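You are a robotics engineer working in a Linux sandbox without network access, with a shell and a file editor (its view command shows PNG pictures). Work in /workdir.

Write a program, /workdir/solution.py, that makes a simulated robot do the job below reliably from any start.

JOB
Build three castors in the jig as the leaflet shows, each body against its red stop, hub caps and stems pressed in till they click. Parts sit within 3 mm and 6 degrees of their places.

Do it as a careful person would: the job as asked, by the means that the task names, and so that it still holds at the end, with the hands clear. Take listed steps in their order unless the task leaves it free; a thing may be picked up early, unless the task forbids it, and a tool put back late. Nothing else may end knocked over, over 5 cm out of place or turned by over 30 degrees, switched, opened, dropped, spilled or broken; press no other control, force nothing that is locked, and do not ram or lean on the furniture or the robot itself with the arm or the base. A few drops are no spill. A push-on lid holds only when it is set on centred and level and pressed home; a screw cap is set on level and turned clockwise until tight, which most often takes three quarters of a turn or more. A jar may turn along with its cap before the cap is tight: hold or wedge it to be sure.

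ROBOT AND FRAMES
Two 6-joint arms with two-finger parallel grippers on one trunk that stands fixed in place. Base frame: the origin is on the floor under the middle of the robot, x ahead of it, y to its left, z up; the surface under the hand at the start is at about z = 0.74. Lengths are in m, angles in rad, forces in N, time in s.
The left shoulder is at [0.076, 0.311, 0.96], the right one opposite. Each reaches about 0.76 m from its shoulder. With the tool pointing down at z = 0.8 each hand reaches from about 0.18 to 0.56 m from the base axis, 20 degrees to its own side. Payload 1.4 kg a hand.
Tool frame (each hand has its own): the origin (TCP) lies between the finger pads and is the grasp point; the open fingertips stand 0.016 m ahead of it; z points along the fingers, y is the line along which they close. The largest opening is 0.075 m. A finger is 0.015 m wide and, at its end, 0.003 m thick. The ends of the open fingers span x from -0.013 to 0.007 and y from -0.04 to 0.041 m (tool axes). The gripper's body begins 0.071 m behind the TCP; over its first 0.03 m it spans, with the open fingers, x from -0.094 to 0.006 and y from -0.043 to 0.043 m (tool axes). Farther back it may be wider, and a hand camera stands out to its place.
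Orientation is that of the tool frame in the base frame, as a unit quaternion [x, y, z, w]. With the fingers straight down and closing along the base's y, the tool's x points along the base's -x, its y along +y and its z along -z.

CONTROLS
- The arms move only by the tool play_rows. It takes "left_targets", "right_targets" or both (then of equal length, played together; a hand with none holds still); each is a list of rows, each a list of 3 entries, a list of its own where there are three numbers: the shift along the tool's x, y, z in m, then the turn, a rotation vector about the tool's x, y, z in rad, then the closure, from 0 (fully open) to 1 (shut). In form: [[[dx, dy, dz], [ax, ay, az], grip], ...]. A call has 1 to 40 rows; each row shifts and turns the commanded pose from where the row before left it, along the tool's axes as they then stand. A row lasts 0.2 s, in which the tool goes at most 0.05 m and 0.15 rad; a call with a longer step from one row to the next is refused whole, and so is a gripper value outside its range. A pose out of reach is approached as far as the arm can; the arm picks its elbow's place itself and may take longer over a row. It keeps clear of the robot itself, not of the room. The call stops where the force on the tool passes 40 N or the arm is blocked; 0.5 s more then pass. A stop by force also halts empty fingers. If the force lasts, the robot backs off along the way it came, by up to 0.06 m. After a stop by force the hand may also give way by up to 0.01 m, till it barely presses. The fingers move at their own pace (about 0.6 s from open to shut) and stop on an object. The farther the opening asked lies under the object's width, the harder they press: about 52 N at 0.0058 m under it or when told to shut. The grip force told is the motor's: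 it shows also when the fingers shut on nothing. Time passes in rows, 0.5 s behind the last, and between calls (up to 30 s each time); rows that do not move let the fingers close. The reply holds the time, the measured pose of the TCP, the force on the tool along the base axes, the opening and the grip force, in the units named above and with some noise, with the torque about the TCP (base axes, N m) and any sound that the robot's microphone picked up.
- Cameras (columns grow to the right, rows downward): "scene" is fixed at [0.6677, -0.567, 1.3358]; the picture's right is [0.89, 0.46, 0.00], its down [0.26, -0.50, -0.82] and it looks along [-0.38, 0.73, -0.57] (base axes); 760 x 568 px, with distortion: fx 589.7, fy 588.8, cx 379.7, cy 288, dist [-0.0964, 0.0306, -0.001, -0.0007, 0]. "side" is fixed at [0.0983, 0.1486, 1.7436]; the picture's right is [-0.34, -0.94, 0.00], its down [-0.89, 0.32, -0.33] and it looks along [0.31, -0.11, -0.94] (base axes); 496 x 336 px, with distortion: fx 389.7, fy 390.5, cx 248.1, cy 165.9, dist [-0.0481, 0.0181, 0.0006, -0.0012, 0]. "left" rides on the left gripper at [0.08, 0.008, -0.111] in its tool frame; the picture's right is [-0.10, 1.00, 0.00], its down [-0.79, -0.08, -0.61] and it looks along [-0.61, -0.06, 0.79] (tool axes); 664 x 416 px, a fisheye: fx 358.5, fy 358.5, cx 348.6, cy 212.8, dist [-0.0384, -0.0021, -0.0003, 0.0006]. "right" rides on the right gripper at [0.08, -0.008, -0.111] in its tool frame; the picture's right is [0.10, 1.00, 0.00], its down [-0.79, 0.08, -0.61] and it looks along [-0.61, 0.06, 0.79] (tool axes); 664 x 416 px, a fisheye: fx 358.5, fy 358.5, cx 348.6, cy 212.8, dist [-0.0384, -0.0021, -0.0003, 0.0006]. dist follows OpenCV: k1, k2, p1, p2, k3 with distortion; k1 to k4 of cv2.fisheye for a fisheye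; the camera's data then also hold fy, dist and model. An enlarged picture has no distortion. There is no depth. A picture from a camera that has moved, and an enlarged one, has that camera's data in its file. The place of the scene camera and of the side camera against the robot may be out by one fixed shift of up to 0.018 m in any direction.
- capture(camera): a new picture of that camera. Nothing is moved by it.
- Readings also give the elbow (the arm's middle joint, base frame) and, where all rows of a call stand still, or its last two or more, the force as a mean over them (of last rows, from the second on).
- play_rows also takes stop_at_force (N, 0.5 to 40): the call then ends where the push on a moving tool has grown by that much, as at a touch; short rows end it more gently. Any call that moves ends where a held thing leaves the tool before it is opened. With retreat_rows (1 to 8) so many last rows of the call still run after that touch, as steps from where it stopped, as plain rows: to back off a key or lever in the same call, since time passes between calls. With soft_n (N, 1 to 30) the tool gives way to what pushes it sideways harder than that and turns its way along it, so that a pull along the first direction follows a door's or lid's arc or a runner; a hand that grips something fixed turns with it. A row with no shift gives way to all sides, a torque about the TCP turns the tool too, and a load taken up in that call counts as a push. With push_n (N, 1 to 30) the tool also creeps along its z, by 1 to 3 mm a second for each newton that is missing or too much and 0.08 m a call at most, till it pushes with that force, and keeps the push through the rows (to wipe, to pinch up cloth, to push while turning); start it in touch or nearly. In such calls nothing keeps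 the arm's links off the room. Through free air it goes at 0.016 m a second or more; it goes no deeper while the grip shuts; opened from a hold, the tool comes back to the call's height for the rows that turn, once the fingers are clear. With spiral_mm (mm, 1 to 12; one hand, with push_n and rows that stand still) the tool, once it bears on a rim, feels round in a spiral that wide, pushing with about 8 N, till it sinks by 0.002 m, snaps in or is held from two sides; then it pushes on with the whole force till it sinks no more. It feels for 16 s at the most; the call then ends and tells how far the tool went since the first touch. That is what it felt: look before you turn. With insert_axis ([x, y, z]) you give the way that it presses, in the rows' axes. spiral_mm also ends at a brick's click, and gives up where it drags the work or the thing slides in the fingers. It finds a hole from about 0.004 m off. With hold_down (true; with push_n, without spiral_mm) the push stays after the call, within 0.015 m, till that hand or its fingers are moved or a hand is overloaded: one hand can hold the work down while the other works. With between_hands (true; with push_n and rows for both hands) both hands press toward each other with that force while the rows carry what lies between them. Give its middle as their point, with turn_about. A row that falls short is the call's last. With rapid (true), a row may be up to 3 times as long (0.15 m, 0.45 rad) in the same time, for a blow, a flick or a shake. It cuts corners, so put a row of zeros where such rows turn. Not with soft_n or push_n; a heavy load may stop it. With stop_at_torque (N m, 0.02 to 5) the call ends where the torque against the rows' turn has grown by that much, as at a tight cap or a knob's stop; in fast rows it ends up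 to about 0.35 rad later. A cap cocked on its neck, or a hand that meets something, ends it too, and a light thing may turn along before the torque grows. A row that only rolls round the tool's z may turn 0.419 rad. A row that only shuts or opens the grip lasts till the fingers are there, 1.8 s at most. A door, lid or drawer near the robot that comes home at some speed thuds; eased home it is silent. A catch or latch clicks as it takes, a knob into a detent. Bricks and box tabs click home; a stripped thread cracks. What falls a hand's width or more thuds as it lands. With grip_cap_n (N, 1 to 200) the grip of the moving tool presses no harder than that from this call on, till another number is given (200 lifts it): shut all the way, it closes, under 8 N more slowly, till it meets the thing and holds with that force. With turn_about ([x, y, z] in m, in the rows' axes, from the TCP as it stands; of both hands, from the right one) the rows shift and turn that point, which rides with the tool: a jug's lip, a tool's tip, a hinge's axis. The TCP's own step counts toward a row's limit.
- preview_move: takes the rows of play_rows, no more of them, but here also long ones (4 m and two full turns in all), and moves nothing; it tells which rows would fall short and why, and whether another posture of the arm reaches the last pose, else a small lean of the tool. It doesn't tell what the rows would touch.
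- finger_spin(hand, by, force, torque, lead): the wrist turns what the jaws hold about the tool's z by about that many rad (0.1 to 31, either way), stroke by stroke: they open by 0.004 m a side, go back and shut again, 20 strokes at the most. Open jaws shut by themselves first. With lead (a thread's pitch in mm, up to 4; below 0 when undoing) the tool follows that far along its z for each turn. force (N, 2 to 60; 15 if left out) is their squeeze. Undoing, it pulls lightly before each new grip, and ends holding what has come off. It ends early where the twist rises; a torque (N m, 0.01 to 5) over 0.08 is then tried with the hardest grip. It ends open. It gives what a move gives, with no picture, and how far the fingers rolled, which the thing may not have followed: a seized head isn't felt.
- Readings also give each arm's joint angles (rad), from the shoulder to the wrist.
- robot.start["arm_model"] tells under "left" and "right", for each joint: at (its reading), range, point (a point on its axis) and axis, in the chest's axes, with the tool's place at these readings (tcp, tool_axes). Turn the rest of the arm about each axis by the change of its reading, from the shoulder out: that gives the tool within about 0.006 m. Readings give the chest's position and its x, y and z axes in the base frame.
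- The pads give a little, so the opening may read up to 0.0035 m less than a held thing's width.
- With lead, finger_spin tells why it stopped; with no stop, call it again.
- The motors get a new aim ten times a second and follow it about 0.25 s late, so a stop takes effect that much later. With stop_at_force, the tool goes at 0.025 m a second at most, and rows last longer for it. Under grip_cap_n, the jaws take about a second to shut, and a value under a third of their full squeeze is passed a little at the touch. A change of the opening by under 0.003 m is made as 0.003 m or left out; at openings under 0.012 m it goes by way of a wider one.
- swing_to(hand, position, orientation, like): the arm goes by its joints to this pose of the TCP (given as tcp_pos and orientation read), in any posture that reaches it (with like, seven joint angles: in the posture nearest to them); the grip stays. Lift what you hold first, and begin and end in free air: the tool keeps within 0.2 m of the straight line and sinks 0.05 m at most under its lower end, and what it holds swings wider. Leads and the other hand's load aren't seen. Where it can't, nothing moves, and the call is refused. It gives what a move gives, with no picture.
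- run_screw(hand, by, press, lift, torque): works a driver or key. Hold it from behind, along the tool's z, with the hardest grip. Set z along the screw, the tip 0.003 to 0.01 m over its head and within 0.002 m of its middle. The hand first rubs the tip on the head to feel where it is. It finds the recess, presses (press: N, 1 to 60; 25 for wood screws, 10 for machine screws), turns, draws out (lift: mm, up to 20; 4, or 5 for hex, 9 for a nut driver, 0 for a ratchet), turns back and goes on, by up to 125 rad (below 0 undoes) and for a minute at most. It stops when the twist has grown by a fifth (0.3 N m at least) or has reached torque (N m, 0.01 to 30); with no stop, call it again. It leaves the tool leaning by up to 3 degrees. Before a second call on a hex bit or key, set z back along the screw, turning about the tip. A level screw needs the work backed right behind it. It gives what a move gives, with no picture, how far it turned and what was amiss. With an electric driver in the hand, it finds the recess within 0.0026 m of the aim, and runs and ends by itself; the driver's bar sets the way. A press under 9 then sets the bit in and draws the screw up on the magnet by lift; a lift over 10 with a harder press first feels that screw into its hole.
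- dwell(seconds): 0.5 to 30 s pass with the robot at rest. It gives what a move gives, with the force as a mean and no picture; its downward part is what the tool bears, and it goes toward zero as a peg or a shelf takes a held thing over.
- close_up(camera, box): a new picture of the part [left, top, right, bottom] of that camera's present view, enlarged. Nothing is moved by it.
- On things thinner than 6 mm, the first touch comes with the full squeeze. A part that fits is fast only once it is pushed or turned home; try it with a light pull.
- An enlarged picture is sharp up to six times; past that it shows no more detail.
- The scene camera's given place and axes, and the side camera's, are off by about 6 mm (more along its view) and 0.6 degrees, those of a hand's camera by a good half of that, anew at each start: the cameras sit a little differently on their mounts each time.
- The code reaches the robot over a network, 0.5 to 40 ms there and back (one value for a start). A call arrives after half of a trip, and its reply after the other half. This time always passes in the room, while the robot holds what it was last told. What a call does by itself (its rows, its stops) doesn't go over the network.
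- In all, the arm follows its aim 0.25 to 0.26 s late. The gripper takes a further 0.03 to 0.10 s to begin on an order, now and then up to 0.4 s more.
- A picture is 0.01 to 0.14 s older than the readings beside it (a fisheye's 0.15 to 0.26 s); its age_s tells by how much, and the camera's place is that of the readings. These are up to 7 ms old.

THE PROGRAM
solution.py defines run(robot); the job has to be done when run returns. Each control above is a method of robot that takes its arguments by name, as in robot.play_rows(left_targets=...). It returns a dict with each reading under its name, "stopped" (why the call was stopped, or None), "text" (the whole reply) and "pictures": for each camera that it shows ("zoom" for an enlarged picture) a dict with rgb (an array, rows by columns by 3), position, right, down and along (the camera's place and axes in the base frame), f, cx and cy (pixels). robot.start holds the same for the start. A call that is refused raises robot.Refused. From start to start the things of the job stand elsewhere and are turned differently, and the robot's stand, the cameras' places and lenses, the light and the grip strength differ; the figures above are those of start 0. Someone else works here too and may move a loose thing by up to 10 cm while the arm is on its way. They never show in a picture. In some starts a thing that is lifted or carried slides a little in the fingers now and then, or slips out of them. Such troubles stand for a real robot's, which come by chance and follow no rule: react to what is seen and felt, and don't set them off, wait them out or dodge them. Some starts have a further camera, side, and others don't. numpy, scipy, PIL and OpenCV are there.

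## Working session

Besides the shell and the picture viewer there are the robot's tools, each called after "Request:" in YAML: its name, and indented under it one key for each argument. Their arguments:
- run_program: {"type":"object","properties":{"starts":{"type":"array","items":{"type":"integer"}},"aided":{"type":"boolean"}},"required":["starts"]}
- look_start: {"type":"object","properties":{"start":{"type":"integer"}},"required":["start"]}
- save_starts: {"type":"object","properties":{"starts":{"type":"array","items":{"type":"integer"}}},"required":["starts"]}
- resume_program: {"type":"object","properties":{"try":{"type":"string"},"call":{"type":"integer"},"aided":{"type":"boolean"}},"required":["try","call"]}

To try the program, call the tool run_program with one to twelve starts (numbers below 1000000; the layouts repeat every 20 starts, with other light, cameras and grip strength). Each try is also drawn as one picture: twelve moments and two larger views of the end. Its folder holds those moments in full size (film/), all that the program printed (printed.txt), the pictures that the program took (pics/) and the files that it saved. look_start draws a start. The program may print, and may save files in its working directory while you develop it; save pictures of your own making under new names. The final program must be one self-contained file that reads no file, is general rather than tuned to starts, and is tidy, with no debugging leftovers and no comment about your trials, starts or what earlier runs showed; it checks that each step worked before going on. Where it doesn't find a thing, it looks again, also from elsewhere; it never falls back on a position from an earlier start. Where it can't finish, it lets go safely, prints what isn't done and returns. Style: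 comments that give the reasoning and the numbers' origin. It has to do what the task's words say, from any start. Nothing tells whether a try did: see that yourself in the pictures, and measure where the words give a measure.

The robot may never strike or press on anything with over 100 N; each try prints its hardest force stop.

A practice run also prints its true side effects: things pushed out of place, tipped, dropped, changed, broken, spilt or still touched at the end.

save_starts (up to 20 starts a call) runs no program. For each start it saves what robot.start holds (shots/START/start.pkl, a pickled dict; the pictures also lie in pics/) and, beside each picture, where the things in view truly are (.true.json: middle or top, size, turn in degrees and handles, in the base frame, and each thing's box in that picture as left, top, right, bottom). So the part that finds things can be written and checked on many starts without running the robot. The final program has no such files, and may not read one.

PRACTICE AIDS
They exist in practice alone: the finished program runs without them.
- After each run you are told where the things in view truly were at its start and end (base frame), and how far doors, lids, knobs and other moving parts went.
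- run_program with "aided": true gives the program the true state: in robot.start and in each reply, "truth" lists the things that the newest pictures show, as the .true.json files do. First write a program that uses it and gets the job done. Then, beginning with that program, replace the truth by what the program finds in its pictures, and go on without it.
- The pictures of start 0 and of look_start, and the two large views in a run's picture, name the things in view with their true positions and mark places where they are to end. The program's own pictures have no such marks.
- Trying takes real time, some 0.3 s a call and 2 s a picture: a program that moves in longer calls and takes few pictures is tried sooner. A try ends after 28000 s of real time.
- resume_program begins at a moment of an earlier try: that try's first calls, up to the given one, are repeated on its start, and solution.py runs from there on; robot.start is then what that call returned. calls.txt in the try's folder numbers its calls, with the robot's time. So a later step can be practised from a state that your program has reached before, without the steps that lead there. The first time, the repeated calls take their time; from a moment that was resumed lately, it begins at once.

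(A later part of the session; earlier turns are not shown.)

```bash
cd /workdir && cat src/30_arm*
```

```text
# ---------------------------------------------------------------- arms

JOINTS = [0, 1, 3, 4, 5, 6]                    # of the seven that are read, the third is a dummy
STRAIGHT = np.array([0, 0, 0, 0, np.pi / 2, 0])
FINGERS_DOWN = np.diag([-1.0, 1.0, -1.0])
STIFFNESS = np.array([80, 80, 80, 10, 10, 10])  # N m/rad: motor torque over lag, pressing on the board
FRICTION = np.array([3.5, 10, 9, 6, 7, 7]) * 1e-3    # rad by which a sliding joint trails its aim
FLEX = np.array([1.5, 1.5, 1.5, 9, 12, 12]) * 1e-3   # rad/(N m) that a link gives behind its motor
PLAY = np.array([2.5, 0.7, 0.7, 1.2, 1.5, 1.0]) * 1e-3   # rad of backlash and such that no model tells
# The robot halts a hand that nears the slab under its shoulders. The slab's front and top in the chest's
# frame, and the balls (tool frame, radius) that have to keep off it, were mapped with preview_move.
SLAB_FRONT, SLAB_TOP, PEDESTAL = 0.16, -0.12, 0.05
BULK = np.array([(80, 0, -111, 32), (0, 0, 16, 42), *[(x, y, -71, 38) for x in (8, -96) for y in (-43, 43)]]) * MM


class Trouble(Exception):
    """A step did not go as it should have."""


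class Stopped(Trouble):
    """The robot ended a move early."""


class Hopeless(Trouble):
    """Another try would not help."""


class Linkage:
    """An arm as its readings describe it, in the chest's frame: a turret, three parallel joints, a wrist."""

    def __init__(self, model):
        at, point, axis, ends = (np.array(model[k], float)[JOINTS] for k in ('at', 'point', 'axis', 'range'))
        tool = nearest_rotation(np.transpose(model['tool_axes']))
        self.foot = np.r_[point[0, :2], point[1, 2]]
        self.inset = norm(point[1] - self.foot)
        self.upper, self.fore = norm(point[2] - point[1]), norm(point[3] - point[2])
        side = np.cross(EZ, unit((point[3] - self.foot) * [1, 1, 0]))
        link = rot(side * at[1:4].sum()) @ EZ
        self.sign = np.sign([axis[0, 2], *(axis[1:4] @ side), axis[4] @ np.cross(link, side), -axis[5] @ tool[:, 2]])
        forearm = point[3] - point[2]
        self.crook = np.arctan2(forearm @ np.cross(side, EZ), forearm[2]) - at[1] - at[2]
        self.link = (point[4] - point[3]) @ link
        self.offset = tool.T @ (model['tcp'] - point[3] - self.link * link)
        self.low, self.high = np.sort((ends - STRAIGHT[:, None]) * self.sign[:, None]).T

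    def angles(self, read):
        return self.sign * (np.array(read)[JOINTS] - STRAIGHT)

    def forward(self, a):
        """The tool's pose, and the axis of each joint and a point on it."""
        turret = rot(EZ * a[0])
        slopes = np.cumsum(a[1:4]) + [0, self.crook, 0]
        steps = (np.outer(np.sin(slopes), turret[:, 0]) + np.outer(np.cos(slopes), EZ)) * np.c_[[self.upper, self.fore, self.link]]
        points = np.cumsum(np.vstack([self.foot, self.inset * turret[:, 0], steps, np.zeros(3)]), 0)
        pitched = turret @ rot(EY * (slopes[2] - np.pi))
        leaned = pitched @ rot(EX * a[4])
        R = leaned @ rot(EZ * a[5]) @ FINGERS_DOWN
        axes = np.array([EZ, *[turret[:, 1]] * 3, pitched[:, 0], leaned[:, 2]])
        return pose(R, points[5] + R @ self.offset), axes, points

    def inverse(self, T):
        """The angles that put the tool there, with the elbow up; None beyond the arm's length."""
        centre = T[:3, 3] - T[:3, :3] @ self.offset - self.foot
        turret = heading(centre)
        M = rot(-EZ * turret) @ T[:3, :3] @ FINGERS_DOWN
        slope = np.pi + np.arctan2(M[0, 2], M[2, 2])
        out = np.hypot(*centre[:2]) - self.inset - self.link * np.sin(slope)
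        up = centre[2] - self.link * np.cos(slope)
        c = (out**2 + up**2 - self.upper**2 - self.fore**2) / (2 * self.upper * self.fore)
        if abs(c) > 0.999:
            return None
        bend = np.arccos(c)
        shoulder = np.arctan2(out, up) - np.arctan2(self.fore * np.sin(bend), self.upper + self.fore * c)
        elbow = bend - self.crook
        return np.array([turret, shoulder, elbow, slope - shoulder - elbow,
                         -np.arcsin(np.clip(M[1, 2], -1, 1)), np.arctan2(M[1, 0], M[1, 1])])

    def bend(self, a):
        return a[2] + self.crook

    def room(self, a):
        """How far the nearest joint is from its end; the stretched elbow counts as an end."""
        return min((a - self.low).min(), (self.high - a).min(), self.bend(a) - 0.25)

    def off_body(self, a):
        """How far the hand is from where the robot would halt it."""
        P = apply(self.forward(a)[0], BULK[:, :3])
        slab = np.linalg.norm(np.maximum(P[:, ::2] - [SLAB_FRONT, SLAB_TOP], 0), axis=1)
        pedestal = np.linalg.norm(P[:, :2] - self.foot[:2], axis=1) - PEDESTAL
        return (np.minimum(slab, pedestal) - BULK[:, 3]).min()

    def weight(self, a):
        """Gravity's torque on each joint, from rough masses; the calibration takes up their errors."""
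        T, axes, p = self.forward(a)
        centres = np.array([(p[1] + p[2]) / 2, (p[2] + p[3]) / 2, p[4], p[5], apply(T, (-0.04, 0, -0.09))])
        masses = np.array([1.3, 1.0, 0.45, 0.4, 0.7])
        beyond = np.triu(np.ones((6, 5)), -1) * masses
        arms = beyond @ centres - beyond.sum(1)[:, None] * p
        return (np.cross(arms, -9.81 * EZ) * axes).sum(1)


class Calibration:
    """Where the hand truly is in the jig's frame, learnt from every picture that shows the jig.

    The unknowns are the chest's pose (6), the zero of each joint (6), how much more each link sags
    than usual (6) and the camera's place on the hand (6).
    """

    def __init__(self, linkage, chest, mount):
        self.linkage, self.chest_guess, self.mount_guess = linkage, chest, mount
        self.prior = np.diag(np.r_[0.03, 0.03, 0.015, 0.003, 0.003, 0.08, 0.015, 0.025, 0.025, 0.04, 0.04, 0.06,
                                   FLEX * 0.5, [3 * MM] * 3, [0.3 * DEG] * 3]**2)
        self.sightings = []
        self.adopt(np.zeros(24), self.prior)

    def adopt(self, x, cov):
        self.x, self.cov = x, cov
        self.chest, self.mount = self.chest_guess @ nudge(x[:6]), self.mount_guess @ nudge(x[18:])

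    def set_mount(self, mount, cov):
        self.mount_guess, self.prior[18:, 18:] = mount, cov
        self.adopt(np.r_[self.x[:18], np.zeros(6)], self.prior)

    def error(self, weight):
        return self.x[6:12] + (FLEX + self.x[12:18]) * weight

    def frames(self, a, weight=None):
        """The tool's pose, and each joint's twist (shift of the jig's origin, turn) as a column."""
        T, axes, points = self.linkage.forward(a + self.error(self.linkage.weight(a) if weight is None else weight))
        axes = axes @ self.chest[:3, :3].T
        return self.chest @ T, np.hstack([np.cross(apply(self.chest, points), axes), axes]).T

    def solve(self, T):
        a = self.linkage.inverse(inv(self.chest) @ T)
        return None if a is None else a - self.error(self.linkage.weight(a - self.x[6:12]))

    def linear(self, a, weight):
        T, twists = self.frames(a, weight)
        camera = T @ self.mount
        H = np.hstack([adjoint(self.chest), twists, twists * weight, adjoint(camera)])
        return camera, H, (twists * PLAY**2) @ twists.T

    def camera(self, a):
        """The camera's pose at these readings, and its covariance as a twist of the jig's frame."""
        camera, H, play = self.linear(a, self.linkage.weight(a))
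        return camera, H @ self.cov @ H.T + play

    def learn(self, a, camera, cov):
        self.sightings.append((a, self.linkage.weight(a), camera, cov))
        for _ in range(4 if len(self.sightings) < 8 else 1):
            information = np.linalg.inv(self.prior)
            pull = -information @ self.x
            for a, weight, seen, cov in self.sightings:
                expected, H, play = self.linear(a, weight)
                miss = gap(np.eye(4), seen @ inv(expected))
                W = np.linalg.inv(cov + play)
                if len(self.sightings) > 4:
                    W /= 1 + miss @ W @ miss / 30    # a wild sighting counts for little
                information, pull = information + H.T @ W @ H, pull + H.T @ W @ miss
            cov = np.linalg.inv(information)
            self.adopt(self.x + cov @ pull, cov)


class Arm:
    """Moves one arm by aims for its joints, since friction, stiffness and sag are all a matter of joints."""

    def __init__(self, robot, side):
        self.robot, self.side, self.clicks = robot, side, 0
        self.linkage = Linkage(robot.start['arm_model'][side])
        self.chest = pose(nearest_rotation(np.transpose(robot.start['chest axes'])), robot.start['chest position'])
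        self.read(robot.start)
        self.aim, self.command, self.in_step = self.angles.copy(), None, False
        self.lens = Picture(robot.start['pictures'][side])
        self.calibration = Calibration(self.linkage, self.chest, inv(self.read_pose) @ self.lens.read_pose)
        self.drift = np.eye(4)       # what the last picture showed beyond the calibration
        self.band = np.array([-FRICTION, FRICTION])    # each joint's lag when it slides either way
        self.closure, self.squeeze = 0.0, 200
        self.held, self.grip, self.grasp = None, None, None    # the part, the grip on it, its pose in the tool's frame

    def call(self, control, **arguments):
        try:
            reply = getattr(self.robot, control)(**arguments)
        except self.robot.Refused as refusal:
            self.in_step = False
            raise Trouble(f'{control} was refused: {refusal}') from None
        self.clicks += sum(line.startswith('heard') and ('snap' in line or 'click' in line) for line in reply['text'].splitlines())
        return reply

    def read(self, reply):
        self.reply = reply
        self.opening = reply[self.side + '_opening']
        self.read_pose = pose(Rotation.from_quat(reply[self.side + '_orientation']).as_matrix(), reply[self.side + '_tcp_pos'])
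        # The angles are rounded to 1 mrad, the TCP to 0.1 mm: it gives the long links another digit.
        a = self.linkage.angles(reply[self.side + '_joint angles'])
        T, axes, points = self.linkage.forward(a)
        J = np.cross(axes, T[:3, 3] - points).T
        miss = apply(inv(self.chest), self.read_pose[:3, 3]) - T[:3, 3]
        self.angles = a + J.T @ np.linalg.solve(J @ J.T + 0.02 * np.eye(3), miss)

    def tool(self, a=None):
        return self.drift @ self.calibration.frames(self.angles if a is None else a)[0]

    def solve(self, T, room=0.03):
        a = self.calibration.solve(inv(self.drift) @ T)
        return a if a is not None and self.linkage.room(a) > room else None

    def levers(self, point):
        """How a point of the hand moves, and how the hand turns, for each joint."""
        twists = self.calibration.frames(self.angles)[1]
        return np.vstack([twists[:3] - skew(point) @ twists[3:], twists[3:]])

    def get_in_step(self):
        """Rows are relative to a commanded pose that no reading tells; swing_to sets it outright."""
        if self.in_step:
            return
        self.aim = self.angles + self.bias
        T = self.chest @ self.linkage.forward(self.aim)[0]
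        T[:3, 3] = T[:3, 3].round(4)
        self.command = inv(self.chest) @ T
        self.read(self.call('swing_to', hand=self.side, position=T[:3, 3].tolist(),
                            orientation=Rotation.from_matrix(T[:3, :3]).as_quat().tolist(),
                            like=self.reply[self.side + '_joint angles']))
        self.in_step = True

    def play(self, aims, opening=None, rest=1):
        """One row for each aim, then rows of rest."""
        aims = list(aims) + [aims[-1] if len(aims) else self.aim] * rest
        if opening is not None:
            self.closure = float(np.clip(1 - opening / WIDEST, 0, 1))
        rows = []
        for aim in aims:
            start = self.command
            step = gap(start, self.linkage.forward(aim)[0])
            parts = int(max(norm(step[:3]) / 0.047, norm(step[3:]) / 0.145)) + 1
            for k in range(1, parts + 1):
                # The robot takes four decimals of a row; what is rounded off goes into the next one.
                row = gap(self.command, start @ nudge(step * k / parts)).round(4) * (aim is not self.aim)
                self.command = self.command @ nudge(row)
                rows.append([*row.reshape(2, 3).tolist(), self.closure])
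            self.aim = aim
        self.aim = self.aim.copy()
        for first in range(0, len(rows), 40):
            self.read(self.call('play_rows', **{self.side + '_targets': rows[first:first + 40]}, grip_cap_n=self.squeeze))
            # A row that falls short is no stop, but it leaves the commanded pose unknown all the same.
            reason = self.reply['stopped'] or next((key for key in self.reply if 'out of reach' in key), None)
            if reason:
                self.aim, self.in_step = self.angles + self.bias, False
                raise Stopped(reason)

    @property
    def bias(self):
        return self.band.mean(0)

    def follow(self, path, pace=30 * MM, free=True, opening=None):
        """Goes through these angles at up to `pace` a row, each aim ahead of its joint by the friction."""
        path = np.array([self.angles, *path])
        # A joint's turn is counted as the way it takes the tool; the wrist's somewhat more, for the turn itself.
        way = np.r_[0, np.cumsum(np.abs(np.diff(path, axis=0) * [0.5, 0.45, 0.4, 0.3, 0.3, 0.25]).max(1) + 1e-9)]
        rows = int(way[-1] / pace * 1.5) + 2
        marks = way[-1] * (1 - np.cos(np.linspace(0, np.pi, rows + 1))) / 2
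        points = np.column_stack([np.interp(marks, way, column) for column in path.T])
        lag, aims, slid = self.aim - self.angles, [], np.zeros(6)
        for before, point in zip(points, points[1:]):
            lag = np.clip(lag + (point - before) / 1.5e-3 * FRICTION, *self.band)
            slid = np.where(slid * (point - before) < 0, 0, slid) + point - before
            aims.append(point + lag)
        self.play(aims, opening)
        if free:
            # Friction changes with posture and load, so each joint that slid a good way tells it anew.
            self.band += 0.4 * np.array([slid < -0.012, slid > 0.012]) * np.clip(points[-1] - self.angles, -0.01, 0.01)
            self.band[1] = np.maximum(self.band[1], self.band[0])

    def line(self, start, end):
        """The angles along a straight line of the tool."""
        step = gap(start, end)
        count = int(max(norm(step[:3]) / 0.01, norm(step[3:]) / 0.05)) + 1
        path = [self.solve(start @ nudge(step * k / count), 0.0) for k in range(1, count + 1)]
        if any(a is None for a in path):
            raise Trouble('the way leads out of reach')
        return path

    def glide(self, T, pace=10 * MM, free=True):
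        self.follow(self.line(self.tool(), T), pace, free)

    def rise(self, height, pace=8 * MM):
        self.follow(self.line(self.tool(), self.tool(self.raised(self.angles, height))), pace)

    def raised(self, a, height):
        """The angles with the hand that much higher, drawn in towards the shoulder if need be."""
        T = moved(self.tool(a), EZ * height)
        inward = unit((apply(self.calibration.chest, self.linkage.foot) - T[:3, 3]) * [1, 1, 0])
        for back in np.arange(0, 0.15, 0.01):
            b = self.solve(moved(T, inward * back))
            if b is not None:
                return b
        return a

    def steer(self, point, *steps):
        """The angles that shift a point of the hand by each of these short steps, with the last two
        joints left alone: asked for a mere few mrad, they would stick and then jump by a millimetre."""
        links = np.array([[1, 0, 0], [0, 1, 0], [0, 0, 1], [0, -1, -1], [0, 0, 0], [0, 0, 0]])
        J = self.levers(point)[:3] @ links
        return [self.angles + links @ np.linalg.solve(J, step) for step in steps]

    def relax(self):
        """Takes any load off the hand, so that it stays where it is when the fingers let go."""
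        self.play(np.linspace(self.aim, self.angles + self.bias, 3)[1:], rest=0)

    def set_opening(self, opening):
        self.play([self.aim] * 3, opening, rest=0)

    def pushing(self, point, force):
        """How far beyond their place the joints are to be aimed to push with this force at this point.

        The wrist is so soft (0.2 N/mm sideways) that a push by a shifted tool pose would twist the work."""
        return (self.levers(point)[:3].T @ force) * (1 / STIFFNESS + FLEX)

    def give(self, point, force):
        """How much farther than it is the point is read while it pushes with this force."""
        J = self.levers(point)[:3]
        return J @ (J.T @ force * FLEX)

    def load(self, point):
        """The force that the hand exerts at this point, from the joints' lag; friction blurs it by 2 N."""
        lag = self.aim - self.angles - self.bias
        J = self.levers(point)[:3].T / (STIFFNESS * FRICTION)[:, None]
        return np.linalg.lstsq(J, lag / FRICTION, rcond=None)[0]
```

```bash
cd /workdir && cat src/40_bench* src/45_finding*
```

```text
# ---------------------------------------------------------------- the bench
# From here on all poses are in the jig's frame. The board, which carries the jig and the leaflet's
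# stand, was measured in pictures from above.

GROUND = [block(-190, 410, -315, 315, -40, 0, 9), block(-900, 900, -900, 900, -60, -BOARD / MM, 9)]
LEAFLET = Solid(MM * np.array([(x, y, z) for y in (-220, 215) for x, z in ((200, 0), (410, 0), (410, 330), (380, 330))]), 15 * MM)
# Whatever else lies on the table keeps a hand's width from the board; it is taken as 7 cm high.
CLUTTER = block(-400, 600, -800, -420, -10, 70, 20 * MM)
# The forks of a stem's cradle, in the frame of the stem (x down).
FORKS = [block(0, 17, -9, 9, z, z + 4, 2 * MM) for z in (13, 38)]

UPRIGHT = np.eye(4)
CRADLED = pose(rot(EY * np.pi / 2), (0, 0, 17 * MM))


def toppled(rim, end, length):
    """The lie of a round thing that rests on the rim of its head and on its end; its z points along x."""
    slope = np.arctan2(rim - end, length)
    return pose(rot(EY * (np.pi / 2 + slope)), (0, 0, rim * np.cos(slope)))


AXLE_LYING = toppled(10 * MM, 4 * MM, 60 * MM)
STEM_LYING = toppled(5.4 * MM, 8 * MM, COLLAR)


def ground(P):
    """The height of what lies under these points: the table, the board or the jig's plate."""
    def within(solid):
        return ((solid.corners.min(0) < P) & (P < solid.corners.max(0)))[..., :2].all(-1)
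    return np.where(within(JIG.solids[0]), PLATE, np.where(within(GROUND[0]), 0.0, -BOARD))


def clearance(moving, fixed, enough):
    """The least gap between two lists of (solid, pose), or `enough` if it is more."""
    if not moving or not fixed:
        return enough
    centres, radii = zip(*[(np.array([apply(T, s.middle) for s, T in items]), np.array([s.radius for s, _ in items]))
                           for items in (moving, fixed)])
    apart = np.linalg.norm(centres[0][:, None] - centres[1], axis=2) - radii[0][:, None] - radii[1]
    least = enough
    for i, j in np.argwhere(apart < enough):
        (a, A), (b, B) = moving[i], fixed[j]
        D = inv(B) @ A
        if b.distance(apply(D, a.middle)) - a.radius < least:
            least = min(least, b.distance(apply(D, a.points)).min())
            if len(b.points) > 8:
                least = min(least, a.distance(apply(inv(D), b.points)).min())
    return least


def root_of(cov):
    values, vectors = np.linalg.eigh(cov)
    return vectors * np.sqrt(np.maximum(values, 0))


class Thing:
    """A loose part: its pose T as last seen, and how it lies on a level surface at height `level`."""

    def __init__(self, shape, place, lie=UPRIGHT):
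        self.shape, self.nest = shape, None
        self.rest(place, lie)

    def rest(self, place, lie):
        self.T, self.lie, self.level = place @ lie, lie, place[2, 3]

    def place(self):
        """The level frame under the thing."""
        P = self.T @ inv(self.lie)
        return flat(*P[:2, 3], self.level, heading(P[:3, 0]))

    def middle(self):
        ends = corners(self.solids())
        return (ends.min(0) + ends.max(0)) / 2

    def solids(self, T=None):
        return [(s, self.T if T is None else T) for s in self.shape.solids]

    def forks(self):
        return [(s, self.T) for s in FORKS] if self.lie is CRADLED else []


class View:
    """What a hand's camera sees from where it stands. If the jig shows, it sets the camera's pose right."""

    def __init__(self, bench, arm, close=None):
        self.bench, self.arm, self.pictures = bench, arm, []
        self.camera, self.cov = arm.calibration.camera(arm.angles)
        self.hand = [(s, inv(arm.calibration.mount) @ T) for s, T in hand_solids(arm.opening)[:7]]
        self.add(close)

    def add(self, close=None):
        """Takes the whole picture, or an enlarged one that holds the given points."""
        arm = self.arm
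        self.pictures.append(self.take(close))
        fit = Fit(self.pictures, JIG, inv(self.camera), 1.3 * root_of(self.cov), self.cover(jig=False))
        note('jig', self, fit)  # DEV
        self.anchor(fit, learn=close is None)

    def anchor(self, fit, learn):
        calibration = self.arm.calibration
        self.anchored = fit.count >= 40 and fit.share > 0.36
        if self.anchored:
            self.camera, self.cov = inv(fit.T), fit.cov
            if learn and fit.share > 0.55:
                calibration.learn(self.arm.angles, self.camera, fit.own_cov)
        self.arm.drift = self.camera @ inv(calibration.camera(self.arm.angles)[0])

    def take(self, points=None):
        arm = self.arm
        if points is None:
            return Picture(arm.call('capture', camera=arm.side)['pictures'][arm.side])
        u = arm.lens.project(apply(inv(self.camera), points))
        if not self.pictures:
            # A view's first picture has to show enough of the jig as well, if that can be had.
            jig = visible_edges(arm.lens, JIG, inv(self.camera), self.cover(jig=False))[1]
            both = np.vstack([u, jig[np.argsort(np.abs(jig - u.mean(0)).max(1))[:60]]])
            u = both if np.ptp(both, axis=0).max() < arm.lens.height else u
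        half = float(np.clip(np.ptp(u, axis=0).max() / 2 + 12, 56, arm.lens.height / 2 - 2))
        middle = np.clip((u.min(0) + u.max(0)) / 2, half + 1, np.array([arm.lens.width, arm.lens.height]) - half - 1)
        box = np.r_[middle - half, middle + half].round().astype(int).tolist()
        return Picture(arm.call('close_up', camera=arm.side, box=box)['pictures']['zoom'])

    def cover(self, but=None, jig=True):
        """All that may stand in the way of the view, in the camera's frame."""
        arm, back = self.arm, inv(self.camera)
        items = list(self.hand)
        if arm.held is not None and arm.held is not but:
            items += arm.held.solids(inv(arm.calibration.mount) @ arm.grasp)
        others = [item for thing in self.bench.standing() if thing is not but for item in thing.solids()]
        if jig:
            rings = JIG.walls if but is not None and but.shape is AXLE else JIG.rings
            others += [(s, np.eye(4)) for s in JIG.solids[1:] + rings]
        return items + [(s, back @ T) for s, T in others]

    def fit(self, thing, T, root):
        """Fits a thing that should be at T, unsure by `root` along and about the jig's axes."""
        own = adjoint(pose(T[:3, :3].T)) @ root
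        both = np.c_[own, adjoint(inv(T)) @ root_of(self.cov)]
        fit = Fit(self.pictures, thing.shape, inv(self.camera) @ T, root_of(both @ both.T), self.cover(thing))
        fit.seen = self.camera @ fit.T
        note('fit', self, fit)  # DEV
        return fit

    def resting(self, thing, sd, yaw_sd=4 * DEG):
        """Looks for a thing where it was last; if it is there, its pose is brought up to date."""
        fit = self.fit(thing, thing.place() @ thing.lie, spread([sd, sd, 0.3 * MM], [0.3 * DEG, 0.3 * DEG, yaw_sd]))
        if fit:
            thing.T = fit.seen
        return fit

    def shows(self, thing):
        """Whether the thing's place is near and nearly all in sight."""
        T = inv(self.camera) @ thing.T
        count = len(visible_edges(self.pictures[0], thing.shape, T, self.cover(thing), border=20)[0])
        return norm(T[:3, 3]) < 0.33 and count > 0.8 * len(visible_edges(self.pictures[0], thing.shape, T, [], -500)[0]) > 0

    def enlarged(self, thing):
        """This view with a close-up of the thing in place of its earlier ones."""
        del self.pictures[1:]
        self.add(corners(thing.solids()))
        return self

    def in_hand(self):
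        """Measures how the held thing sits in the fingers. The pads fix it sideways; it may slide or pivot."""
        arm = self.arm
        tool = inv(arm.calibration.mount)
        back = adjoint(inv(arm.grasp) @ shift(0, 0, 10 * MM))
        fits = []
        for scale in (0.35, 1, 3):
            root = back @ spread(np.array([1.2 * scale, 0.4, 1.2 * scale]) * MM, np.array([min(scale, 1), 2 * scale, scale]) * DEG)
            fits.append(Fit(self.pictures, arm.held.shape, tool @ arm.grasp, root, self.cover(arm.held)))
        # A freer fit has to be clearly better, or the estimate would wander where the picture tells little.
        fit = fits[np.argmax([fit.share - 0.03 * k for k, fit in enumerate(fits)])]
        note('held', self, fit, np.array([fit.share for fit in fits]))  # DEV
        if fit:
            arm.grasp = arm.calibration.mount @ fit.T
        return bool(fit)


def corners(items):
    return np.vstack([apply(T, s.corners) for s, T in items])


class Bench:
    """All that is known to stand on the table."""

    def __init__(self, arms):
        self.arms, self.things = arms, []
        self.fixtures = [(s, np.eye(4)) for s in GROUND + [LEAFLET, CLUTTER] + JIG.solids + JIG.rings]

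    def standing(self):
        return [t for t in self.things if all(t is not arm.held for arm in self.arms)]

    def obstacles(self, arm, but=None, others=True):
        items = list(self.fixtures)
        for thing in self.standing():
            items += thing.forks() + (thing.solids() if thing is not but else [])
        for other in self.arms:
            if others and other is not arm:
                items += self.hand(other, other.tool(), other.opening)
        return items

    @staticmethod
    def hand(arm, T, opening):
        items = [(s, T @ P) for s, P in hand_solids(opening)]
        return items + (arm.held.solids(T @ arm.grasp) if arm.held is not None else [])

    def travel(self, arm, goal, opening=None):
        """Takes the arm to these angles by the lowest way that is clear, so that nothing can fall far."""
        arm.get_in_step()
        obstacles = self.obstacles(arm)
        widest = max(arm.opening, opening or 0)
        start, routes = arm.angles, []
        heights = [arm.tool(a)[2, 3] for a in (start, goal)]
        for level in [-1] + list(np.arange(min(heights) + 0.02, 0.26, 0.02)):
            via = [arm.raised(a, level - z) if level > z else a for a, z in zip((start, goal), heights)]
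            path = [start, *via, goal]
            samples = [a for p, q in zip(path, path[1:]) for a in np.linspace(p, q, int(np.abs(q - p).max() / 0.03) + 2)[1:]]
            ends = [arm.tool(a)[:3, 3] for a in (start, goal)]
            spare = 0.0
            for a in samples:
                T = arm.tool(a)
                # Near its ends the way is as tight as they are; in between the hand trails by a centimetre.
                wanted = min(16 * MM, 0.3 * min(norm(T[:3, 3] - end) for end in ends))
                spare = min(spare, clearance(self.hand(arm, T, widest), obstacles, wanted) - wanted, arm.linkage.off_body(a) - wanted)
                if routes and spare < routes[-1][0]:
                    break
            else:
                routes.append((spare, path))
            if spare >= 0:
                break
        spare, path = routes[-1]
        if spare < -12 * MM:
            raise Trouble('no clear way for the hand')
        arm.follow(path[1:], opening=opening)

# ---------------------------------------------------------------- finding parts

CELL, TILE = 2.5 * MM, 24      # the search steps by a cell; a tile of cells shares one outline
SEARCHED = (-230 * MM, 240 * MM, -420 * MM, 360 * MM)     # up to the leaflet, and a strip of table round the board
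ALL_ROUND = np.arange(0, 360, 6) * DEG
# The ways in which each part may rest and be turned, the usual ones first.
LIES = {AXLE: [(UPRIGHT, [0.0]), (AXLE_LYING, ALL_ROUND)],
        WHEEL: [(UPRIGHT, [0.0])],
        BODY: [(UPRIGHT, [0.0]), (UPRIGHT, ALL_ROUND)],
        CAP: [(UPRIGHT, [0.0])],
        STEM: [(CRADLED, [0.0]), (STEM_LYING, ALL_ROUND)]}


def bare_logarithm(view):
    """The view's log colours, with NaN where the hand or a known thing is in the way."""
    picture = view.pictures[0]
    mask = np.zeros(picture.rgb.shape[:2], np.uint8)
    for solid, T in view.cover():
        cv2.fillConvexPoly(mask, cv2.convexHull(picture.project(apply(T, solid.points)).astype(np.int32)), 1)
    log = cv2.GaussianBlur(np.log(picture.rgb + 10), (0, 0), 0.8)
    log[cv2.dilate(mask, np.ones((7, 7))) > 0] = np.nan
    return log


def outline_scores(view, log, shape, T, offsets):
    """For the shape at T, shifted by each offset: how much of its outline is in sight, and how well that shows."""
    picture, seen = view.pictures[0], inv(view.camera) @ T
    P, u, normal, kind, group = visible_edges(picture, shape, seen, [], border=-150)
    if len(P) < 12:
        return 0.0, 0.0
    few = np.linspace(0, len(P) - 1, min(len(P), 36)).astype(int)
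    C, u, normal, kind, group = apply(seen, P[few]), u[few], normal[few], kind[few], group[few]
    slopes = np.stack([(picture.project(C + MM * axis) - u) / MM for axis in view.camera[:3, :3]])
    pixels = (u + (offsets @ slopes.reshape(3, -1)).reshape(len(offsets), -1, 2)).astype(np.float32)
    inside, outside = (cv2.remap(log, pixels + np.float32(side * normal), None, cv2.INTER_NEAREST, borderValue=[np.nan] * 3)
                       for side in (-2, 2))
    step = inside - outside
    merit = np.where(kind == ANY, np.abs(step).max(2), np.einsum('nkc,kc->nk', step, EDGE_WEIGHTS[kind]))
    merit = np.tanh(1.5 * np.maximum(merit / EDGE_STEP[kind] - 0.2, 0))
    # Steel and rubber are grey: log red over blue is under 0.3 on them, 0.5 on the board and over 1 on cloth.
    tints = [np.abs(side[..., 0] - side[..., 2]) for side in (inside, outside)]
    merit *= np.where(kind == ANY, np.clip(2 - np.maximum(tints[0], tints[1] - 0.5) / 0.3, 0, 1), 1)
    sight, merit = np.isfinite(merit), np.nan_to_num(merit)
    # Any straight edge looks like a shank, so the ends have to show as well.
    shares = [(merit[:, part].sum(1) + 0.2) / (sight[:, part].sum(1) + 1) for part in (group == 0, group > 0) if part.any()]
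    return sight.mean(1), sight.mean(1) * np.prod(shares, 0)**(1 / len(shares))


def likely_places(views, shape, lie, yaws, area):
    """(score, place) for the shape, the likeliest first, by how well its outline shows in all the views together."""
    x0, x1, y0, y1 = area
    grid = ground_grid(x0, x1, y0, y1, CELL, 0.0)
    grid[..., 2] = ground(grid)
    centring = shift(*-corners([(s, lie) for s in shape.solids]).mean(0)[:2], 0)
    tiles = [np.s_[i:i + TILE, j:j + TILE] for i in range(0, grid.shape[0], TILE) for j in range(0, grid.shape[1], TILE)]
    # Beyond 0.42 m a pixel is more than a millimetre, and thin parts fade.
    near = [(view, bare_logarithm(view), [(tile, grid[tile].mean((0, 1))) for tile in tiles]) for view in views]
    near = [(view, log, [(tile, c) for tile, c in centres if norm(c - view.camera[:3, 3]) < 0.42
                         and view.pictures[0].shows(apply(inv(view.camera), c), -30)]) for view, log, centres in near]
    scores = []
    for yaw in yaws:
        sums = np.zeros((2, *grid.shape[:2]))
        for view, log, centres in near:
            own = np.zeros_like(sums)
            for tile, c in centres:
                found = outline_scores(view, log, shape, flat(*c, yaw) @ centring @ lie, (grid[tile] - c).reshape(-1, 3))
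                for layer, values in zip(own, found):
                    layer[tile].flat = values * (0.3 / norm(c - view.camera[:3, 3]))**2
            # The views agree only to a cell or so.
            sums += [cv2.dilate(layer, np.ones((3, 3))) for layer in own]
        # Clutter fits any outline a little, wherever it is laid; a part stands out from its surroundings.
        score = sums[1] / (sums[0] + 0.3)
        scores.append(score - 0.7 * cv2.blur(score, (13, 13)))
    scores = np.array(scores)
    best = scores.max(0)
    return [(best[i, j], flat(*grid[i, j], yaws[scores[:, i, j].argmax()]) @ centring)
            for i, j in peaks(best, 10, 7) if best[i, j] > 0.2]


def clearness(fits):
    """How well these fits bear a thing out, as a whole and in its least clear feature."""
    fits = [fit for fit in fits if fit.count >= 20]
    if not fits:
        return 0.0
    borne, groups = np.concatenate([fit.borne for fit in fits]), np.concatenate([fit.groups for fit in fits])
    return min([borne.mean()] + [1.6 * borne[groups == g].mean() for g in set(groups) if (groups == g).sum() > 7])


def candidates(bench, views, shape, lie, yaws, area):
    """(clearness, thing) for what may be such a part and is not yet known, the clearest first."""
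    taken = [item for t in bench.standing() for item in t.solids()] + [(s, np.eye(4)) for s in JIG.rings + JIG.solids[1:]]
    found = []
    for score, place in likely_places(views, shape, lie, yaws, area):
        thing = Thing(shape, place, lie)
        if clearance(thing.solids(), taken, 0.0) > -2 * MM:
            ranges = [norm(view.camera[:3, 3] - place[:3, 3]) for view in views]
            fits = [views[i].resting(thing, 2.5 * MM) for i in np.argsort(ranges)[::-1] if ranges[i] < 0.45]
            found.append((score, clearness(fits), thing))
            note('candidate', shape.name, score, clearness(fits), thing.T[:3, 3].round(3) * 1e3, heading(thing.place()[:3, 0]) / DEG)  # DEV
    return [(clear, thing) for score, clear, thing in sorted(found, key=lambda f: -f[0] * f[1]) if clear > 0.3]
```

```bash
cd /workdir && cat src/50_handling*
```

```text
# ---------------------------------------------------------------- grips

class Grip:
    """The tool's pose in a part's frame, the width between the pads, and how little the grip is liked."""

    def __init__(self, tool, width, cost):
        self.tool, self.width, self.cost = tool, width * MM, cost


def pinch(tilt, height, beyond=None):
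    """The tool's pose with its pads on the z axis, leaning outward (towards x) by tilt degrees.

    The lower corner of the fingertip is `height` mm up, the leading one reaches `beyond` mm past the axis.
    """
    R = rot(-EY * tilt * DEG) @ FINGERS_DOWN
    tips = np.array([(FINGER_FRONT, 0, FINGER[0][0]), (FINGER[0][1], 0, FINGER[0][0])]) @ R.T
    beyond = 6 * np.cos(tilt * DEG) + 4 * abs(np.sin(tilt * DEG)) if beyond is None else beyond
    way = -1 if tilt < 0 else 1
    return pose(R, MM * np.array([way * (beyond - (way * tips[:, 0]).max()), 0, height - tips[:, 2].min()]))


def lean_cost(tilt):
    """A lean of 15 degrees puts the wrist over the fingertips; more lean reaches farther but sees worse."""
    return ((tilt - 15) / 30)**2


def upright_grips(width, height, tilts):
    return [Grip(pinch(tilt, height), width, lean_cost(tilt)) for tilt in tilts]


def body_grips():
    """By two flat faces of the socket's block, which square it, short of where the body widens.

    The finger's back slopes at 42 degrees, so the less the tool leans, the less of the block it gets."""
    def before(wall, tilt):
        height = max(3, 8 - tilt / 4)
        return pinch(tilt, height, wall - max(3, 0.5 + (BODY_HEIGHT / MM - height) * np.tan((42 - tilt) * DEG)))
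    along = [Grip(shift(0, -23 * MM, 0) @ before(-26.1, tilt), 21.8, ((tilt - 26) / 18)**2) for tilt in (4, 11, 18, 25, 32, 39)]
    # Across the block's ends a finger is where the stop would be: these grips only bring a body within reach.
    across = [Grip(flat(-19 * MM, 0, 0, np.pi / 2) @ before(-22.3, tilt), 42, 1) for tilt in (18, 28, 38)]
    return along + across + [Grip(flat(-19 * MM, -29.5 * MM, 0, -np.pi / 2) @ pinch(0, 3), 42, 1)]


def stem_grips():
    """By the outer end, 2.5 mm short of the cradle's fork; less deep for a stem that lies on the board."""
    return [Grip(pose(rot(-EY * np.pi / 2)) @ pinch(tilt, -depth, 10.5), 11, cost + ((tilt - 30) / 20)**2)
            for tilt in range(8, 46, 6) for depth, cost in ((4 + tilt / 9, 0), (3.8, 1.5))]


# For each part: the room for the open fingers on each side, the squeeze in N, and the grips.
Handling = namedtuple('Handling', 'room squeeze grips')
HANDLING = {
    # Above the lowest 5 mm, which sink into the nest's ring.
    WHEEL: Handling(8 * MM, 30, upright_grips(50, 5, range(0, 50, 8))),
    BODY: Handling(7 * MM, 60, body_grips()),
    CAP: Handling(9 * MM, 200, upright_grips(22, 1.8, range(8, 50, 6))),
    # The steep grips near the tip stand a fallen axle up, those across its middle only carry it.
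    AXLE: Handling(12 * MM, 30, upright_grips(8, 34, range(0, 57, 8))
                   + [Grip(pinch(tilt, 40, 4.3), 8, 3) for tilt in (58, 62, -52, -56, -60)]
                   + [Grip(pinch(tilt, 22, 5), 8, 1 + abs(abs(tilt) - 96) / 15) for tilt in (96, -96, 84, -84, 110, -110, 122, -72)]),
    STEM: Handling(9 * MM, 200, stem_grips()),
}
RELEASE_ROOM = 5 * MM
# In the tool's frame: the middle of the pads, and the stem's axis when the fingers' straight edge lies on its shank.
PADS = EZ * 12 * MM
SHANK = np.array([FINGER_FRONT + 5.5, 0, 11]) * MM
# The least bend of the elbow to take a part and to fit one. Nearly stretched, the arm sags unevenly
# and lands 2 mm off; bent by 0.75 rad and more, it lands within 1 mm.
BEND_TO_TAKE, BEND_TO_FIT = 0.4, 0.7
FROM_ABOVE = EZ * 0.05

# How a part is to be moved: by which arm and grip, and the tool's poses where it takes it and lets it go.
Way = namedtuple('Way', 'cost arm grip take leave')


def cheapest(options):
    return min(options, key=lambda option: option[0], default=None)


def spins(shape, T):
    """The turns about its axis that leave a part the same and the pads upright."""
    if shape is BODY:
        return [0.0]
    if abs(T[2, 2]) > 0.7:
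        return np.arange(0, 360, 12) * DEG
    return [0.0] if shape is STEM else [0.0, np.pi]


def overlap(thing, tool):
    """How far the fingertips reach below the thing's top."""
    return corners(thing.solids())[:, 2].max() - corners([(FINGERS[1][0], tool)])[:, 2].min()


class Lost(Trouble):
    """A part is not where it was."""

    def __init__(self, thing):
        super().__init__(f'a {thing.shape.name} is not where it was')
        self.thing = thing


class Seat:
    """Where a part ends: its pose, the way it goes in and from how far, and its point that must hit."""

    def __init__(self, T, direction, depth, capture, mouth=(0, 0, 0), let_go=0.0, turn=0.0):
        self.T, self.direction, self.depth, self.mouth = T, np.array(direction, float), depth, np.array(mouth, float)
        self.capture, self.let_go = capture, let_go
        self.target = apply(T, self.mouth) - self.direction * depth
        self.turned = T @ flat(0, 0, 0, turn) @ inv(T)
        self.approach = -self.direction * (depth - let_go + 25 * MM)

    def release(self):
        return moved(self.T, -self.direction * self.let_go)

    def seen_in(self, view):
        return self


class Socket(Seat):
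    """A stem's seat. It goes with the body, which has half a millimetre of play on its axle and can swing."""

    def __init__(self, body):
        T = body.T @ pose(rot(EY * np.pi / 2), SOCKET + EX * (STEM_PIN - STEM_LENGTH))
        super().__init__(T, T[:3, 2], STEM_PIN, 1.5 * MM, EZ * STEM_LENGTH)
        # A tip that meets the rim slides downward as the wrist gives, so it had better be high than low.
        self.target[2] += 0.5 * MM
        self.body, self.approach = body, self.approach + EZ * 12 * MM

    def seen_in(self, view):
        view.add(self.target + np.array(list(itertools.product((0, 0.02), (-0.012, 0.012), (-0.01, 0.01)))))
        view.resting(self.body, 0.4 * MM, 1.2 * DEG)
        return Socket(self.body)


class Hands:
    """Takes parts, carries them and puts them down or in."""

    def __init__(self, bench):
        self.bench, self.working = bench, None
        self.failures = Counter()      # by (arm, grip), so that another try goes about it differently

    # -- planning

    @staticmethod
    def hold_cost(arm, tool, opening, bend, obstacles, approach=FROM_ABOVE):
        """How awkward it is for the open hand to stand there, coming that way; None if it cannot."""
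        linkage, a = arm.linkage, arm.solve(tool, 0.1)
        if a is None or linkage.bend(a) < bend:
            return None
        before = arm.solve(moved(tool, approach))
        if before is None or min(linkage.off_body(a), linkage.off_body((a + before) / 2), linkage.off_body(before)) < 4 * MM:
            return None
        hand = [(s, tool @ P) for s, P in hand_solids(opening)]
        if clearance(hand, obstacles, 0.6 * MM) < 0.5 * MM:
            return None
        # What lies under the fingertips is known well; with the hand lifted, what stands beside them tells.
        beside = clearance([(s, moved(T, EZ * 8 * MM)) for s, T in hand], obstacles, 8 * MM)
        if beside < 2 * MM:
            return None
        posture = 0.03 / linkage.room(a)**2 + 0.15 / (linkage.bend(a) - bend + 0.25)**2 + 0.15 * a[5]**2 + 0.5 * a[4]**2
        return 2 * (1 - beside / (8 * MM)) + max(0, 1 - linkage.off_body(a) / (15 * MM)) + posture

    def holds(self, arm, thing, T, grips, room, bend, approach=FROM_ABOVE):
        """For each of the grips that the arm can take on the thing at T: the least cost and the tool's pose."""
        obstacles, found = self.bench.obstacles(arm, but=thing, others=False), {}
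        for grip in grips:
            tools = [T @ flat(0, 0, 0, spin) @ grip.tool for spin in spins(thing.shape, T)]
            costs = [(self.hold_cost(arm, tool, min(grip.width + 2 * room, WIDEST), bend, obstacles, approach), tool)
                     for tool in tools if tool[2, 2] < -0.3]
            best = cheapest([option for option in costs if option[0] is not None])
            if best is not None:
                found[grip] = (best[0] + grip.cost / 2 + self.failures[arm, grip], best[1])
        return found

    def takes(self, thing, T):
        room, _, grips = HANDLING[thing.shape]
        return {arm: self.holds(arm, thing, T, grips, room, BEND_TO_TAKE) for arm in self.bench.arms}

    def transfer(self, thing, takes, goal, bend=BEND_TO_TAKE, approach=FROM_ABOVE):
        """The best Way to the goal that starts with one of these takes, or None."""
        return cheapest([Way(cost + start[grip][0] + 0.3 * (arm is not self.working), arm, grip, start[grip][1], tool)
                         for arm, start in takes.items()
                         for grip, (cost, tool) in self.holds(arm, thing, goal, start, RELEASE_ROOM, bend, approach).items()])

    def way_in(self, thing, takes, seat):
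        return self.transfer(thing, takes, seat.release(), BEND_TO_FIT, seat.approach)

    # -- moving

    def park(self, arm):
        """Drawn in, at about the height of the start, ahead of its own shoulder."""
        outward = rot(EZ * np.sign(arm.linkage.foot[1]) * 12 * DEG)
        self.bench.travel(arm, arm.linkage.inverse(pose(outward @ FINGERS_DOWN, arm.linkage.foot + outward @ (0.27, 0, 0.02))))

    def use(self, arm):
        if self.working not in (None, arm):
            self.park(self.working)
        self.working = arm

    def hover(self, arm, tool, lift, opening=None):
        a = arm.solve(moved(tool, lift))
        if a is None:
            a = arm.solve(tool)
            if a is None:
                raise Trouble('out of reach')
            a = arm.raised(a, lift[2])
        self.bench.travel(arm, a, opening)

    def take_hold(self, thing, way):
        """Looks from above, goes down, looks again between the fingers and shuts them."""
        bench, arm, width = self.bench, way.arm, way.grip.width
        room, arm.squeeze, _ = HANDLING[thing.shape]
        planned, over = inv(thing.T) @ way.take, overlap(thing, way.take)
        self.use(arm)
        arm.grip = way.grip
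        self.hover(arm, way.take, EZ * (over + 22 * MM), min(width + 2 * room, WIDEST))
        view = View(bench, arm)
        for other in bench.standing():
            # Someone may have moved a neighbour to where the fingers are going.
            if other is not thing and other.nest is None and norm(other.middle() - thing.middle()) < 0.15 and view.shows(other):
                if not view.resting(other, 3 * MM) and not view.enlarged(other).resting(other, 3 * MM):
                    raise Lost(other)
        view.resting(thing, 5 * MM, 8 * DEG)
        if not view.enlarged(thing).resting(thing, 1.5 * MM):
            raise Lost(thing)
        try:
            above = moved(thing.T @ planned, EZ * (over + 8 * MM))
            arm.follow(arm.line(arm.tool(), above) + arm.line(above, thing.T @ planned), 8 * MM, free=False)
            self.settle_round(arm, thing, planned)
            grasp = inv(arm.tool()) @ thing.T
            arm.set_opening(width + 5 * MM)
            arm.set_opening(0)
            note('shut', arm.opening * 1e3, arm.reply[arm.side + '_finger_force'])  # DEV
            if not self.holding(arm):
                raise Lost(thing)
        except Trouble:
            arm.get_in_step()
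            arm.set_opening(width + 2 * room)
            arm.rise(over + 22 * MM)
            raise
        bench.fixtures += thing.forks()
        # Of the part's offset from the planned grip, the shut pads leave what lies in their plane.
        arm.held, arm.grasp = thing, nudge(gap(np.eye(4), grasp @ planned) * [1, 0, 1, 0, 1, 0]) @ inv(planned)

    def settle_round(self, arm, thing, planned):
        """Corrects the open fingers' place until the pads stand beside the part to a millimetre or two."""
        for attempt in range(6):
            if not View(self.bench, arm, corners(thing.solids())).resting(thing, 1.5 * MM, 2 * DEG):
                raise Lost(thing)
            pads = apply(arm.tool(), PADS)
            miss = apply(thing.T @ planned, PADS) - pads
            note('pick miss', miss * 1e3, gap(arm.tool(), thing.T @ planned)[3:] / DEG)  # DEV
            if (np.abs(miss) < np.array([1.4, 1.4, 1.0]) * MM * (1 + attempt / 3)).all():
                return
            if norm(miss) > 10 * MM:
                break
            arm.follow(arm.steer(pads, miss + EZ * 6 * MM, miss), 3 * MM, free=False)
        raise Trouble(f'the fingers do not get round the {thing.shape.name}')

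    def pick(self, thing, way):
        self.take_hold(thing, way)
        way.arm.rise(25 * MM)

    @staticmethod
    def holding(arm):
        """The pads give by up to 3.5 mm."""
        return -4.5 * MM < arm.opening - arm.grip.width < 1.5 * MM

    def look_at_held(self, arm, view):
        if not self.holding(arm):
            raise Trouble(f'the {arm.held.shape.name} has left the fingers')
        view.in_hand()

    @staticmethod
    def bringing(arm, tool, T):
        """The pose near `tool` that puts the held part at T; a round part may be turned any way about its axis."""
        if arm.held.shape is not BODY:
            now = tool[:3, :3] @ arm.grasp[:3, :3]
            T = pose(swing(now[:, 2], T[:3, 2]) @ now, T[:3, 3])
        return T @ inv(arm.grasp)

    @staticmethod
    def let_go(arm):
        """Opens where the hand stands and goes up until it is clear of the part."""
        thing = arm.held
        arm.relax()
        thing.T, arm.held = arm.tool() @ arm.grasp, None
        arm.set_opening(arm.grip.width + 2 * RELEASE_ROOM)
        if thing.shape is STEM:
            arm.glide(moved(arm.tool(), -thing.T[:3, 2] * [1, 1, 0] * 12 * MM))
        arm.rise(overlap(thing, arm.tool()) + 25 * MM)

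    def set_down(self, arm, tool, place, lie):
        thing = arm.held
        self.hover(arm, tool, EZ * 25 * MM)
        view = View(self.bench, arm)
        view.add(corners(thing.solids(arm.tool() @ arm.grasp)))
        self.look_at_held(arm, view)
        tool = self.bringing(arm, tool, place @ lie)
        above = moved(tool, EZ * 10 * MM)
        arm.follow(arm.line(arm.tool(), above) + arm.line(above, moved(tool, -EZ * 2.5 * MM)), 4 * MM, free=False)
        note('set down', (arm.tool()[2, 3] - tool[2, 3]) * 1e3, arm.load(tool[:3, 3]))  # DEV
        self.let_go(arm)
        thing.rest(place, lie)

    # -- fitting

    @staticmethod
    def surroundings(arm, seat):
        """The held part, and the nest under it."""
        nest = [(JIG.rings[int(round(seat.T[1, 3] / PITCH)) + 1], np.eye(4))]
        return corners(arm.held.solids(arm.tool() @ arm.grasp) + nest)

    @staticmethod
    def depth(arm, seat, force=0.0):
        mouth = apply(arm.tool() @ arm.grasp, seat.mouth)
        return (mouth - arm.give(mouth, force * seat.direction) - seat.target) @ seat.direction

    def line_up(self, arm, seat, tool, aside):
        """Brings the held part to 3 mm before its seat. Returns the seat as last seen, and the miss that is left.

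        An approach lands within about 0.8 mm, differently each time; it is repeated until one lands well."""
        def entry():
            T = seat.turned @ seat.T
            return moved(T, seat.target + aside - apply(T, seat.mouth) - seat.direction * 3 * MM)

        def approach(near):
            far = moved(near, -seat.direction * 9 * MM)
            return arm.line(arm.tool(), far) + arm.line(far, near)

        path = approach(self.bringing(arm, tool, entry()))
        for attempt in range(12):
            arm.follow(path, 4 * MM)
            view = View(self.bench, arm, self.surroundings(arm, seat))
            seat = seat.seen_in(view)
            self.look_at_held(arm, view)
            mouth = apply(arm.tool() @ arm.grasp, seat.mouth)
            ahead = (seat.target - mouth) @ seat.direction
            miss = seat.target + aside - mouth - seat.direction * ahead
            near = self.bringing(arm, arm.tool(), entry())
            askew = norm(gap(arm.tool(), near)[3:])
            note('line up', 'ahead', ahead * 1e3, 'miss', miss * 1e3, 'askew', askew / DEG)  # DEV
            if askew > (1.2 + 0.15 * attempt) * DEG or norm(miss) > 4 * MM:
                path = approach(near)
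            elif norm(miss) < seat.capture * (0.45 + 0.04 * attempt) and ahead < 7 * MM:
                return seat, miss
            else:
                way = 0.85 * miss + seat.direction * (ahead - 3 * MM)
                path = arm.steer(mouth, way - seat.direction * 8 * MM, way)
        raise Trouble(f'the {arm.held.shape.name} would not line up')

    def enter(self, arm, seat, tool):
        """Gets the part started. What pictures tell worst is the distance, so further tries go round the aim."""
        across = np.linalg.svd(seat.direction[None])[2][1:]
        along = unit(across @ (seat.target - apply(arm.tool(), arm.calibration.mount[:3, 3])) @ across)
        for i, j in ((0, 0), (0, 0), (-1, 0), (1, 0), (0, 1), (0, -1), (-2, 0), (2, 0)):
            aside = 0.8 * MM * (i * along + j * np.cross(seat.direction, along))
            seat, miss = self.line_up(arm, seat, tool, aside)
            mouth, trial = apply(arm.tool() @ arm.grasp, seat.mouth), min(7 * MM, seat.depth + 2 * MM)
            arm.follow(arm.steer(mouth, 0.4 * miss + seat.direction * (trial - self.depth(arm, seat))), 1.2 * MM, free=False)
            slack, pushing = arm.aim.copy(), arm.pushing(mouth, seat.direction)
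            for force in (0, 1.5, 3):
                if force:
                    arm.play(np.linspace(arm.aim, slack + force * pushing, 4)[1:])
                note('tried', aside * 1e3, force, self.depth(arm, seat, force) * 1e3, arm.load(seat.target))  # DEV
                if self.depth(arm, seat, force) > min(4.5 * MM, seat.depth - 0.3 * MM):
                    return seat
            arm.relax()
            arm.glide(moved(arm.tool(), -seat.direction * 10 * MM), 4 * MM, free=False)
        raise Trouble(f'the {arm.held.shape.name} would not go in')

    def slide_home(self, arm, seat):
        end = moved(seat.release(), seat.direction * (0 if seat.let_go else 1.5 * MM))
        down, home = (self.bringing(arm, arm.tool(), T) for T in (moved(seat.turned @ end, -seat.direction * 4 * MM), end))
        arm.follow(arm.line(arm.tool(), down) + arm.line(down, home), 4 * MM, free=False)
        note('home', (self.depth(arm, seat) - seat.depth) * 1e3, arm.load(seat.target))  # DEV

    def press(self, arm, seat):
        """Pushes ever harder until there is a click (such fits take 5 to 25 N), and eases off again."""
        arm.relax()
        point, clicks = apply(arm.tool(), PADS), arm.clicks
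        stroke = max(seat.depth - self.depth(arm, seat), 0) + 1 * MM
        slack = arm.aim + arm.steer(point, seat.direction * stroke)[0] - arm.angles
        pushing = arm.pushing(point, seat.direction)
        for force in range(3, 34, 3):
            arm.play(np.linspace(arm.aim, slack + force * pushing, 4)[1:])
            note('press', force, arm.load(point), arm.reply[arm.side + '_force'], (apply(arm.tool(), PADS) - point) * 1e3, (self.depth(arm, seat, force) - seat.depth) * 1e3)  # DEV
            if arm.clicks > clicks:
                break
        arm.play(np.linspace(arm.aim, slack, 3 + force // 3)[1:])

    @staticmethod
    def vice(stem, tilt):
        """The tool's pose with one pad behind the red stop and the other's straight edge on the stem's shank."""
        R = rot(-EZ * np.pi / 2) @ rot(-EY * tilt) @ FINGERS_DOWN
        shank, collar = apply(stem.T, np.outer((16 * MM, COLLAR), EZ))
        return pose(R, np.r_[(collar[0] + STOP_BACK) / 2, shank[1:]] - R @ SHANK)

    def clamp(self, stem, bite):
        """Presses a started stem home with the fingers as a vice, between its collar and the back of the stop.

        The jig lies loose and slides at some 10 N, less than a stem takes; the vice puts no load on it.
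        Returns the span at which it shut."""
        bench, ways = self.bench, []
        for arm, tilt in itertools.product(bench.arms, np.arange(4, 17, 3) * DEG):
            cost = self.hold_cost(arm, self.vice(stem, tilt), WIDEST, BEND_TO_TAKE, bench.obstacles(arm, stem, False))
            if cost is not None:
                ways.append((cost + (tilt / (8 * DEG) - 1)**2, arm, tilt))
        if not ways:
            raise Trouble('no hand can press the stem')
        _, arm, tilt = cheapest(ways)
        self.use(arm)
        arm.squeeze = 200
        self.hover(arm, moved(self.vice(stem, tilt), -EY * 2 * MM), EZ * 55 * MM, WIDEST)
        if not View(bench, arm).enlarged(stem).resting(stem, 1.5 * MM, 2 * DEG):
            raise Trouble('the stem is not to be seen')
        beside = moved(self.vice(stem, tilt), -EY * 2 * MM)
        above = moved(beside, EZ * 45 * MM)
        arm.follow(arm.line(arm.tool(), above) + arm.line(above, beside), 6 * MM, free=False)
        for _ in range(6):
            View(bench, arm, corners(stem.solids() + [(FINGERS[1][0], arm.tool())])).resting(stem, 1.2 * MM, 1.5 * DEG)
            edge = apply(arm.tool(), SHANK)
            miss = apply(self.vice(stem, tilt), SHANK) - edge
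            note('vice miss', miss * 1e3, gap(arm.tool(), self.vice(stem, tilt))[3:] / DEG)  # DEV
            if miss[1] < 0.4 * MM and abs(miss[0]) < 4 * MM and abs(miss[2]) < 3 * MM:
                break
            arm.follow(arm.steer(edge, miss + np.array([0, -2.5, 6]) * MM, miss + EY * bite), 2 * MM, free=False)
        arm.set_opening(STOP_BACK - apply(stem.T, EZ * COLLAR)[0] + 4 * MM)
        arm.set_opening(0)
        arm.play([], rest=2)
        span = arm.opening
        note('clamped', span * 1e3, arm.reply[arm.side + '_finger_force'], arm.load(edge), arm.clicks)  # DEV
        # Drawn away from the shank before it opens, the finger cannot swing the body off its stop again.
        arm.follow(arm.steer(edge, -EY * 2.5 * MM), 2 * MM, free=False)
        arm.set_opening(WIDEST)
        arm.rise(55 * MM, 6 * MM)
        return span
```

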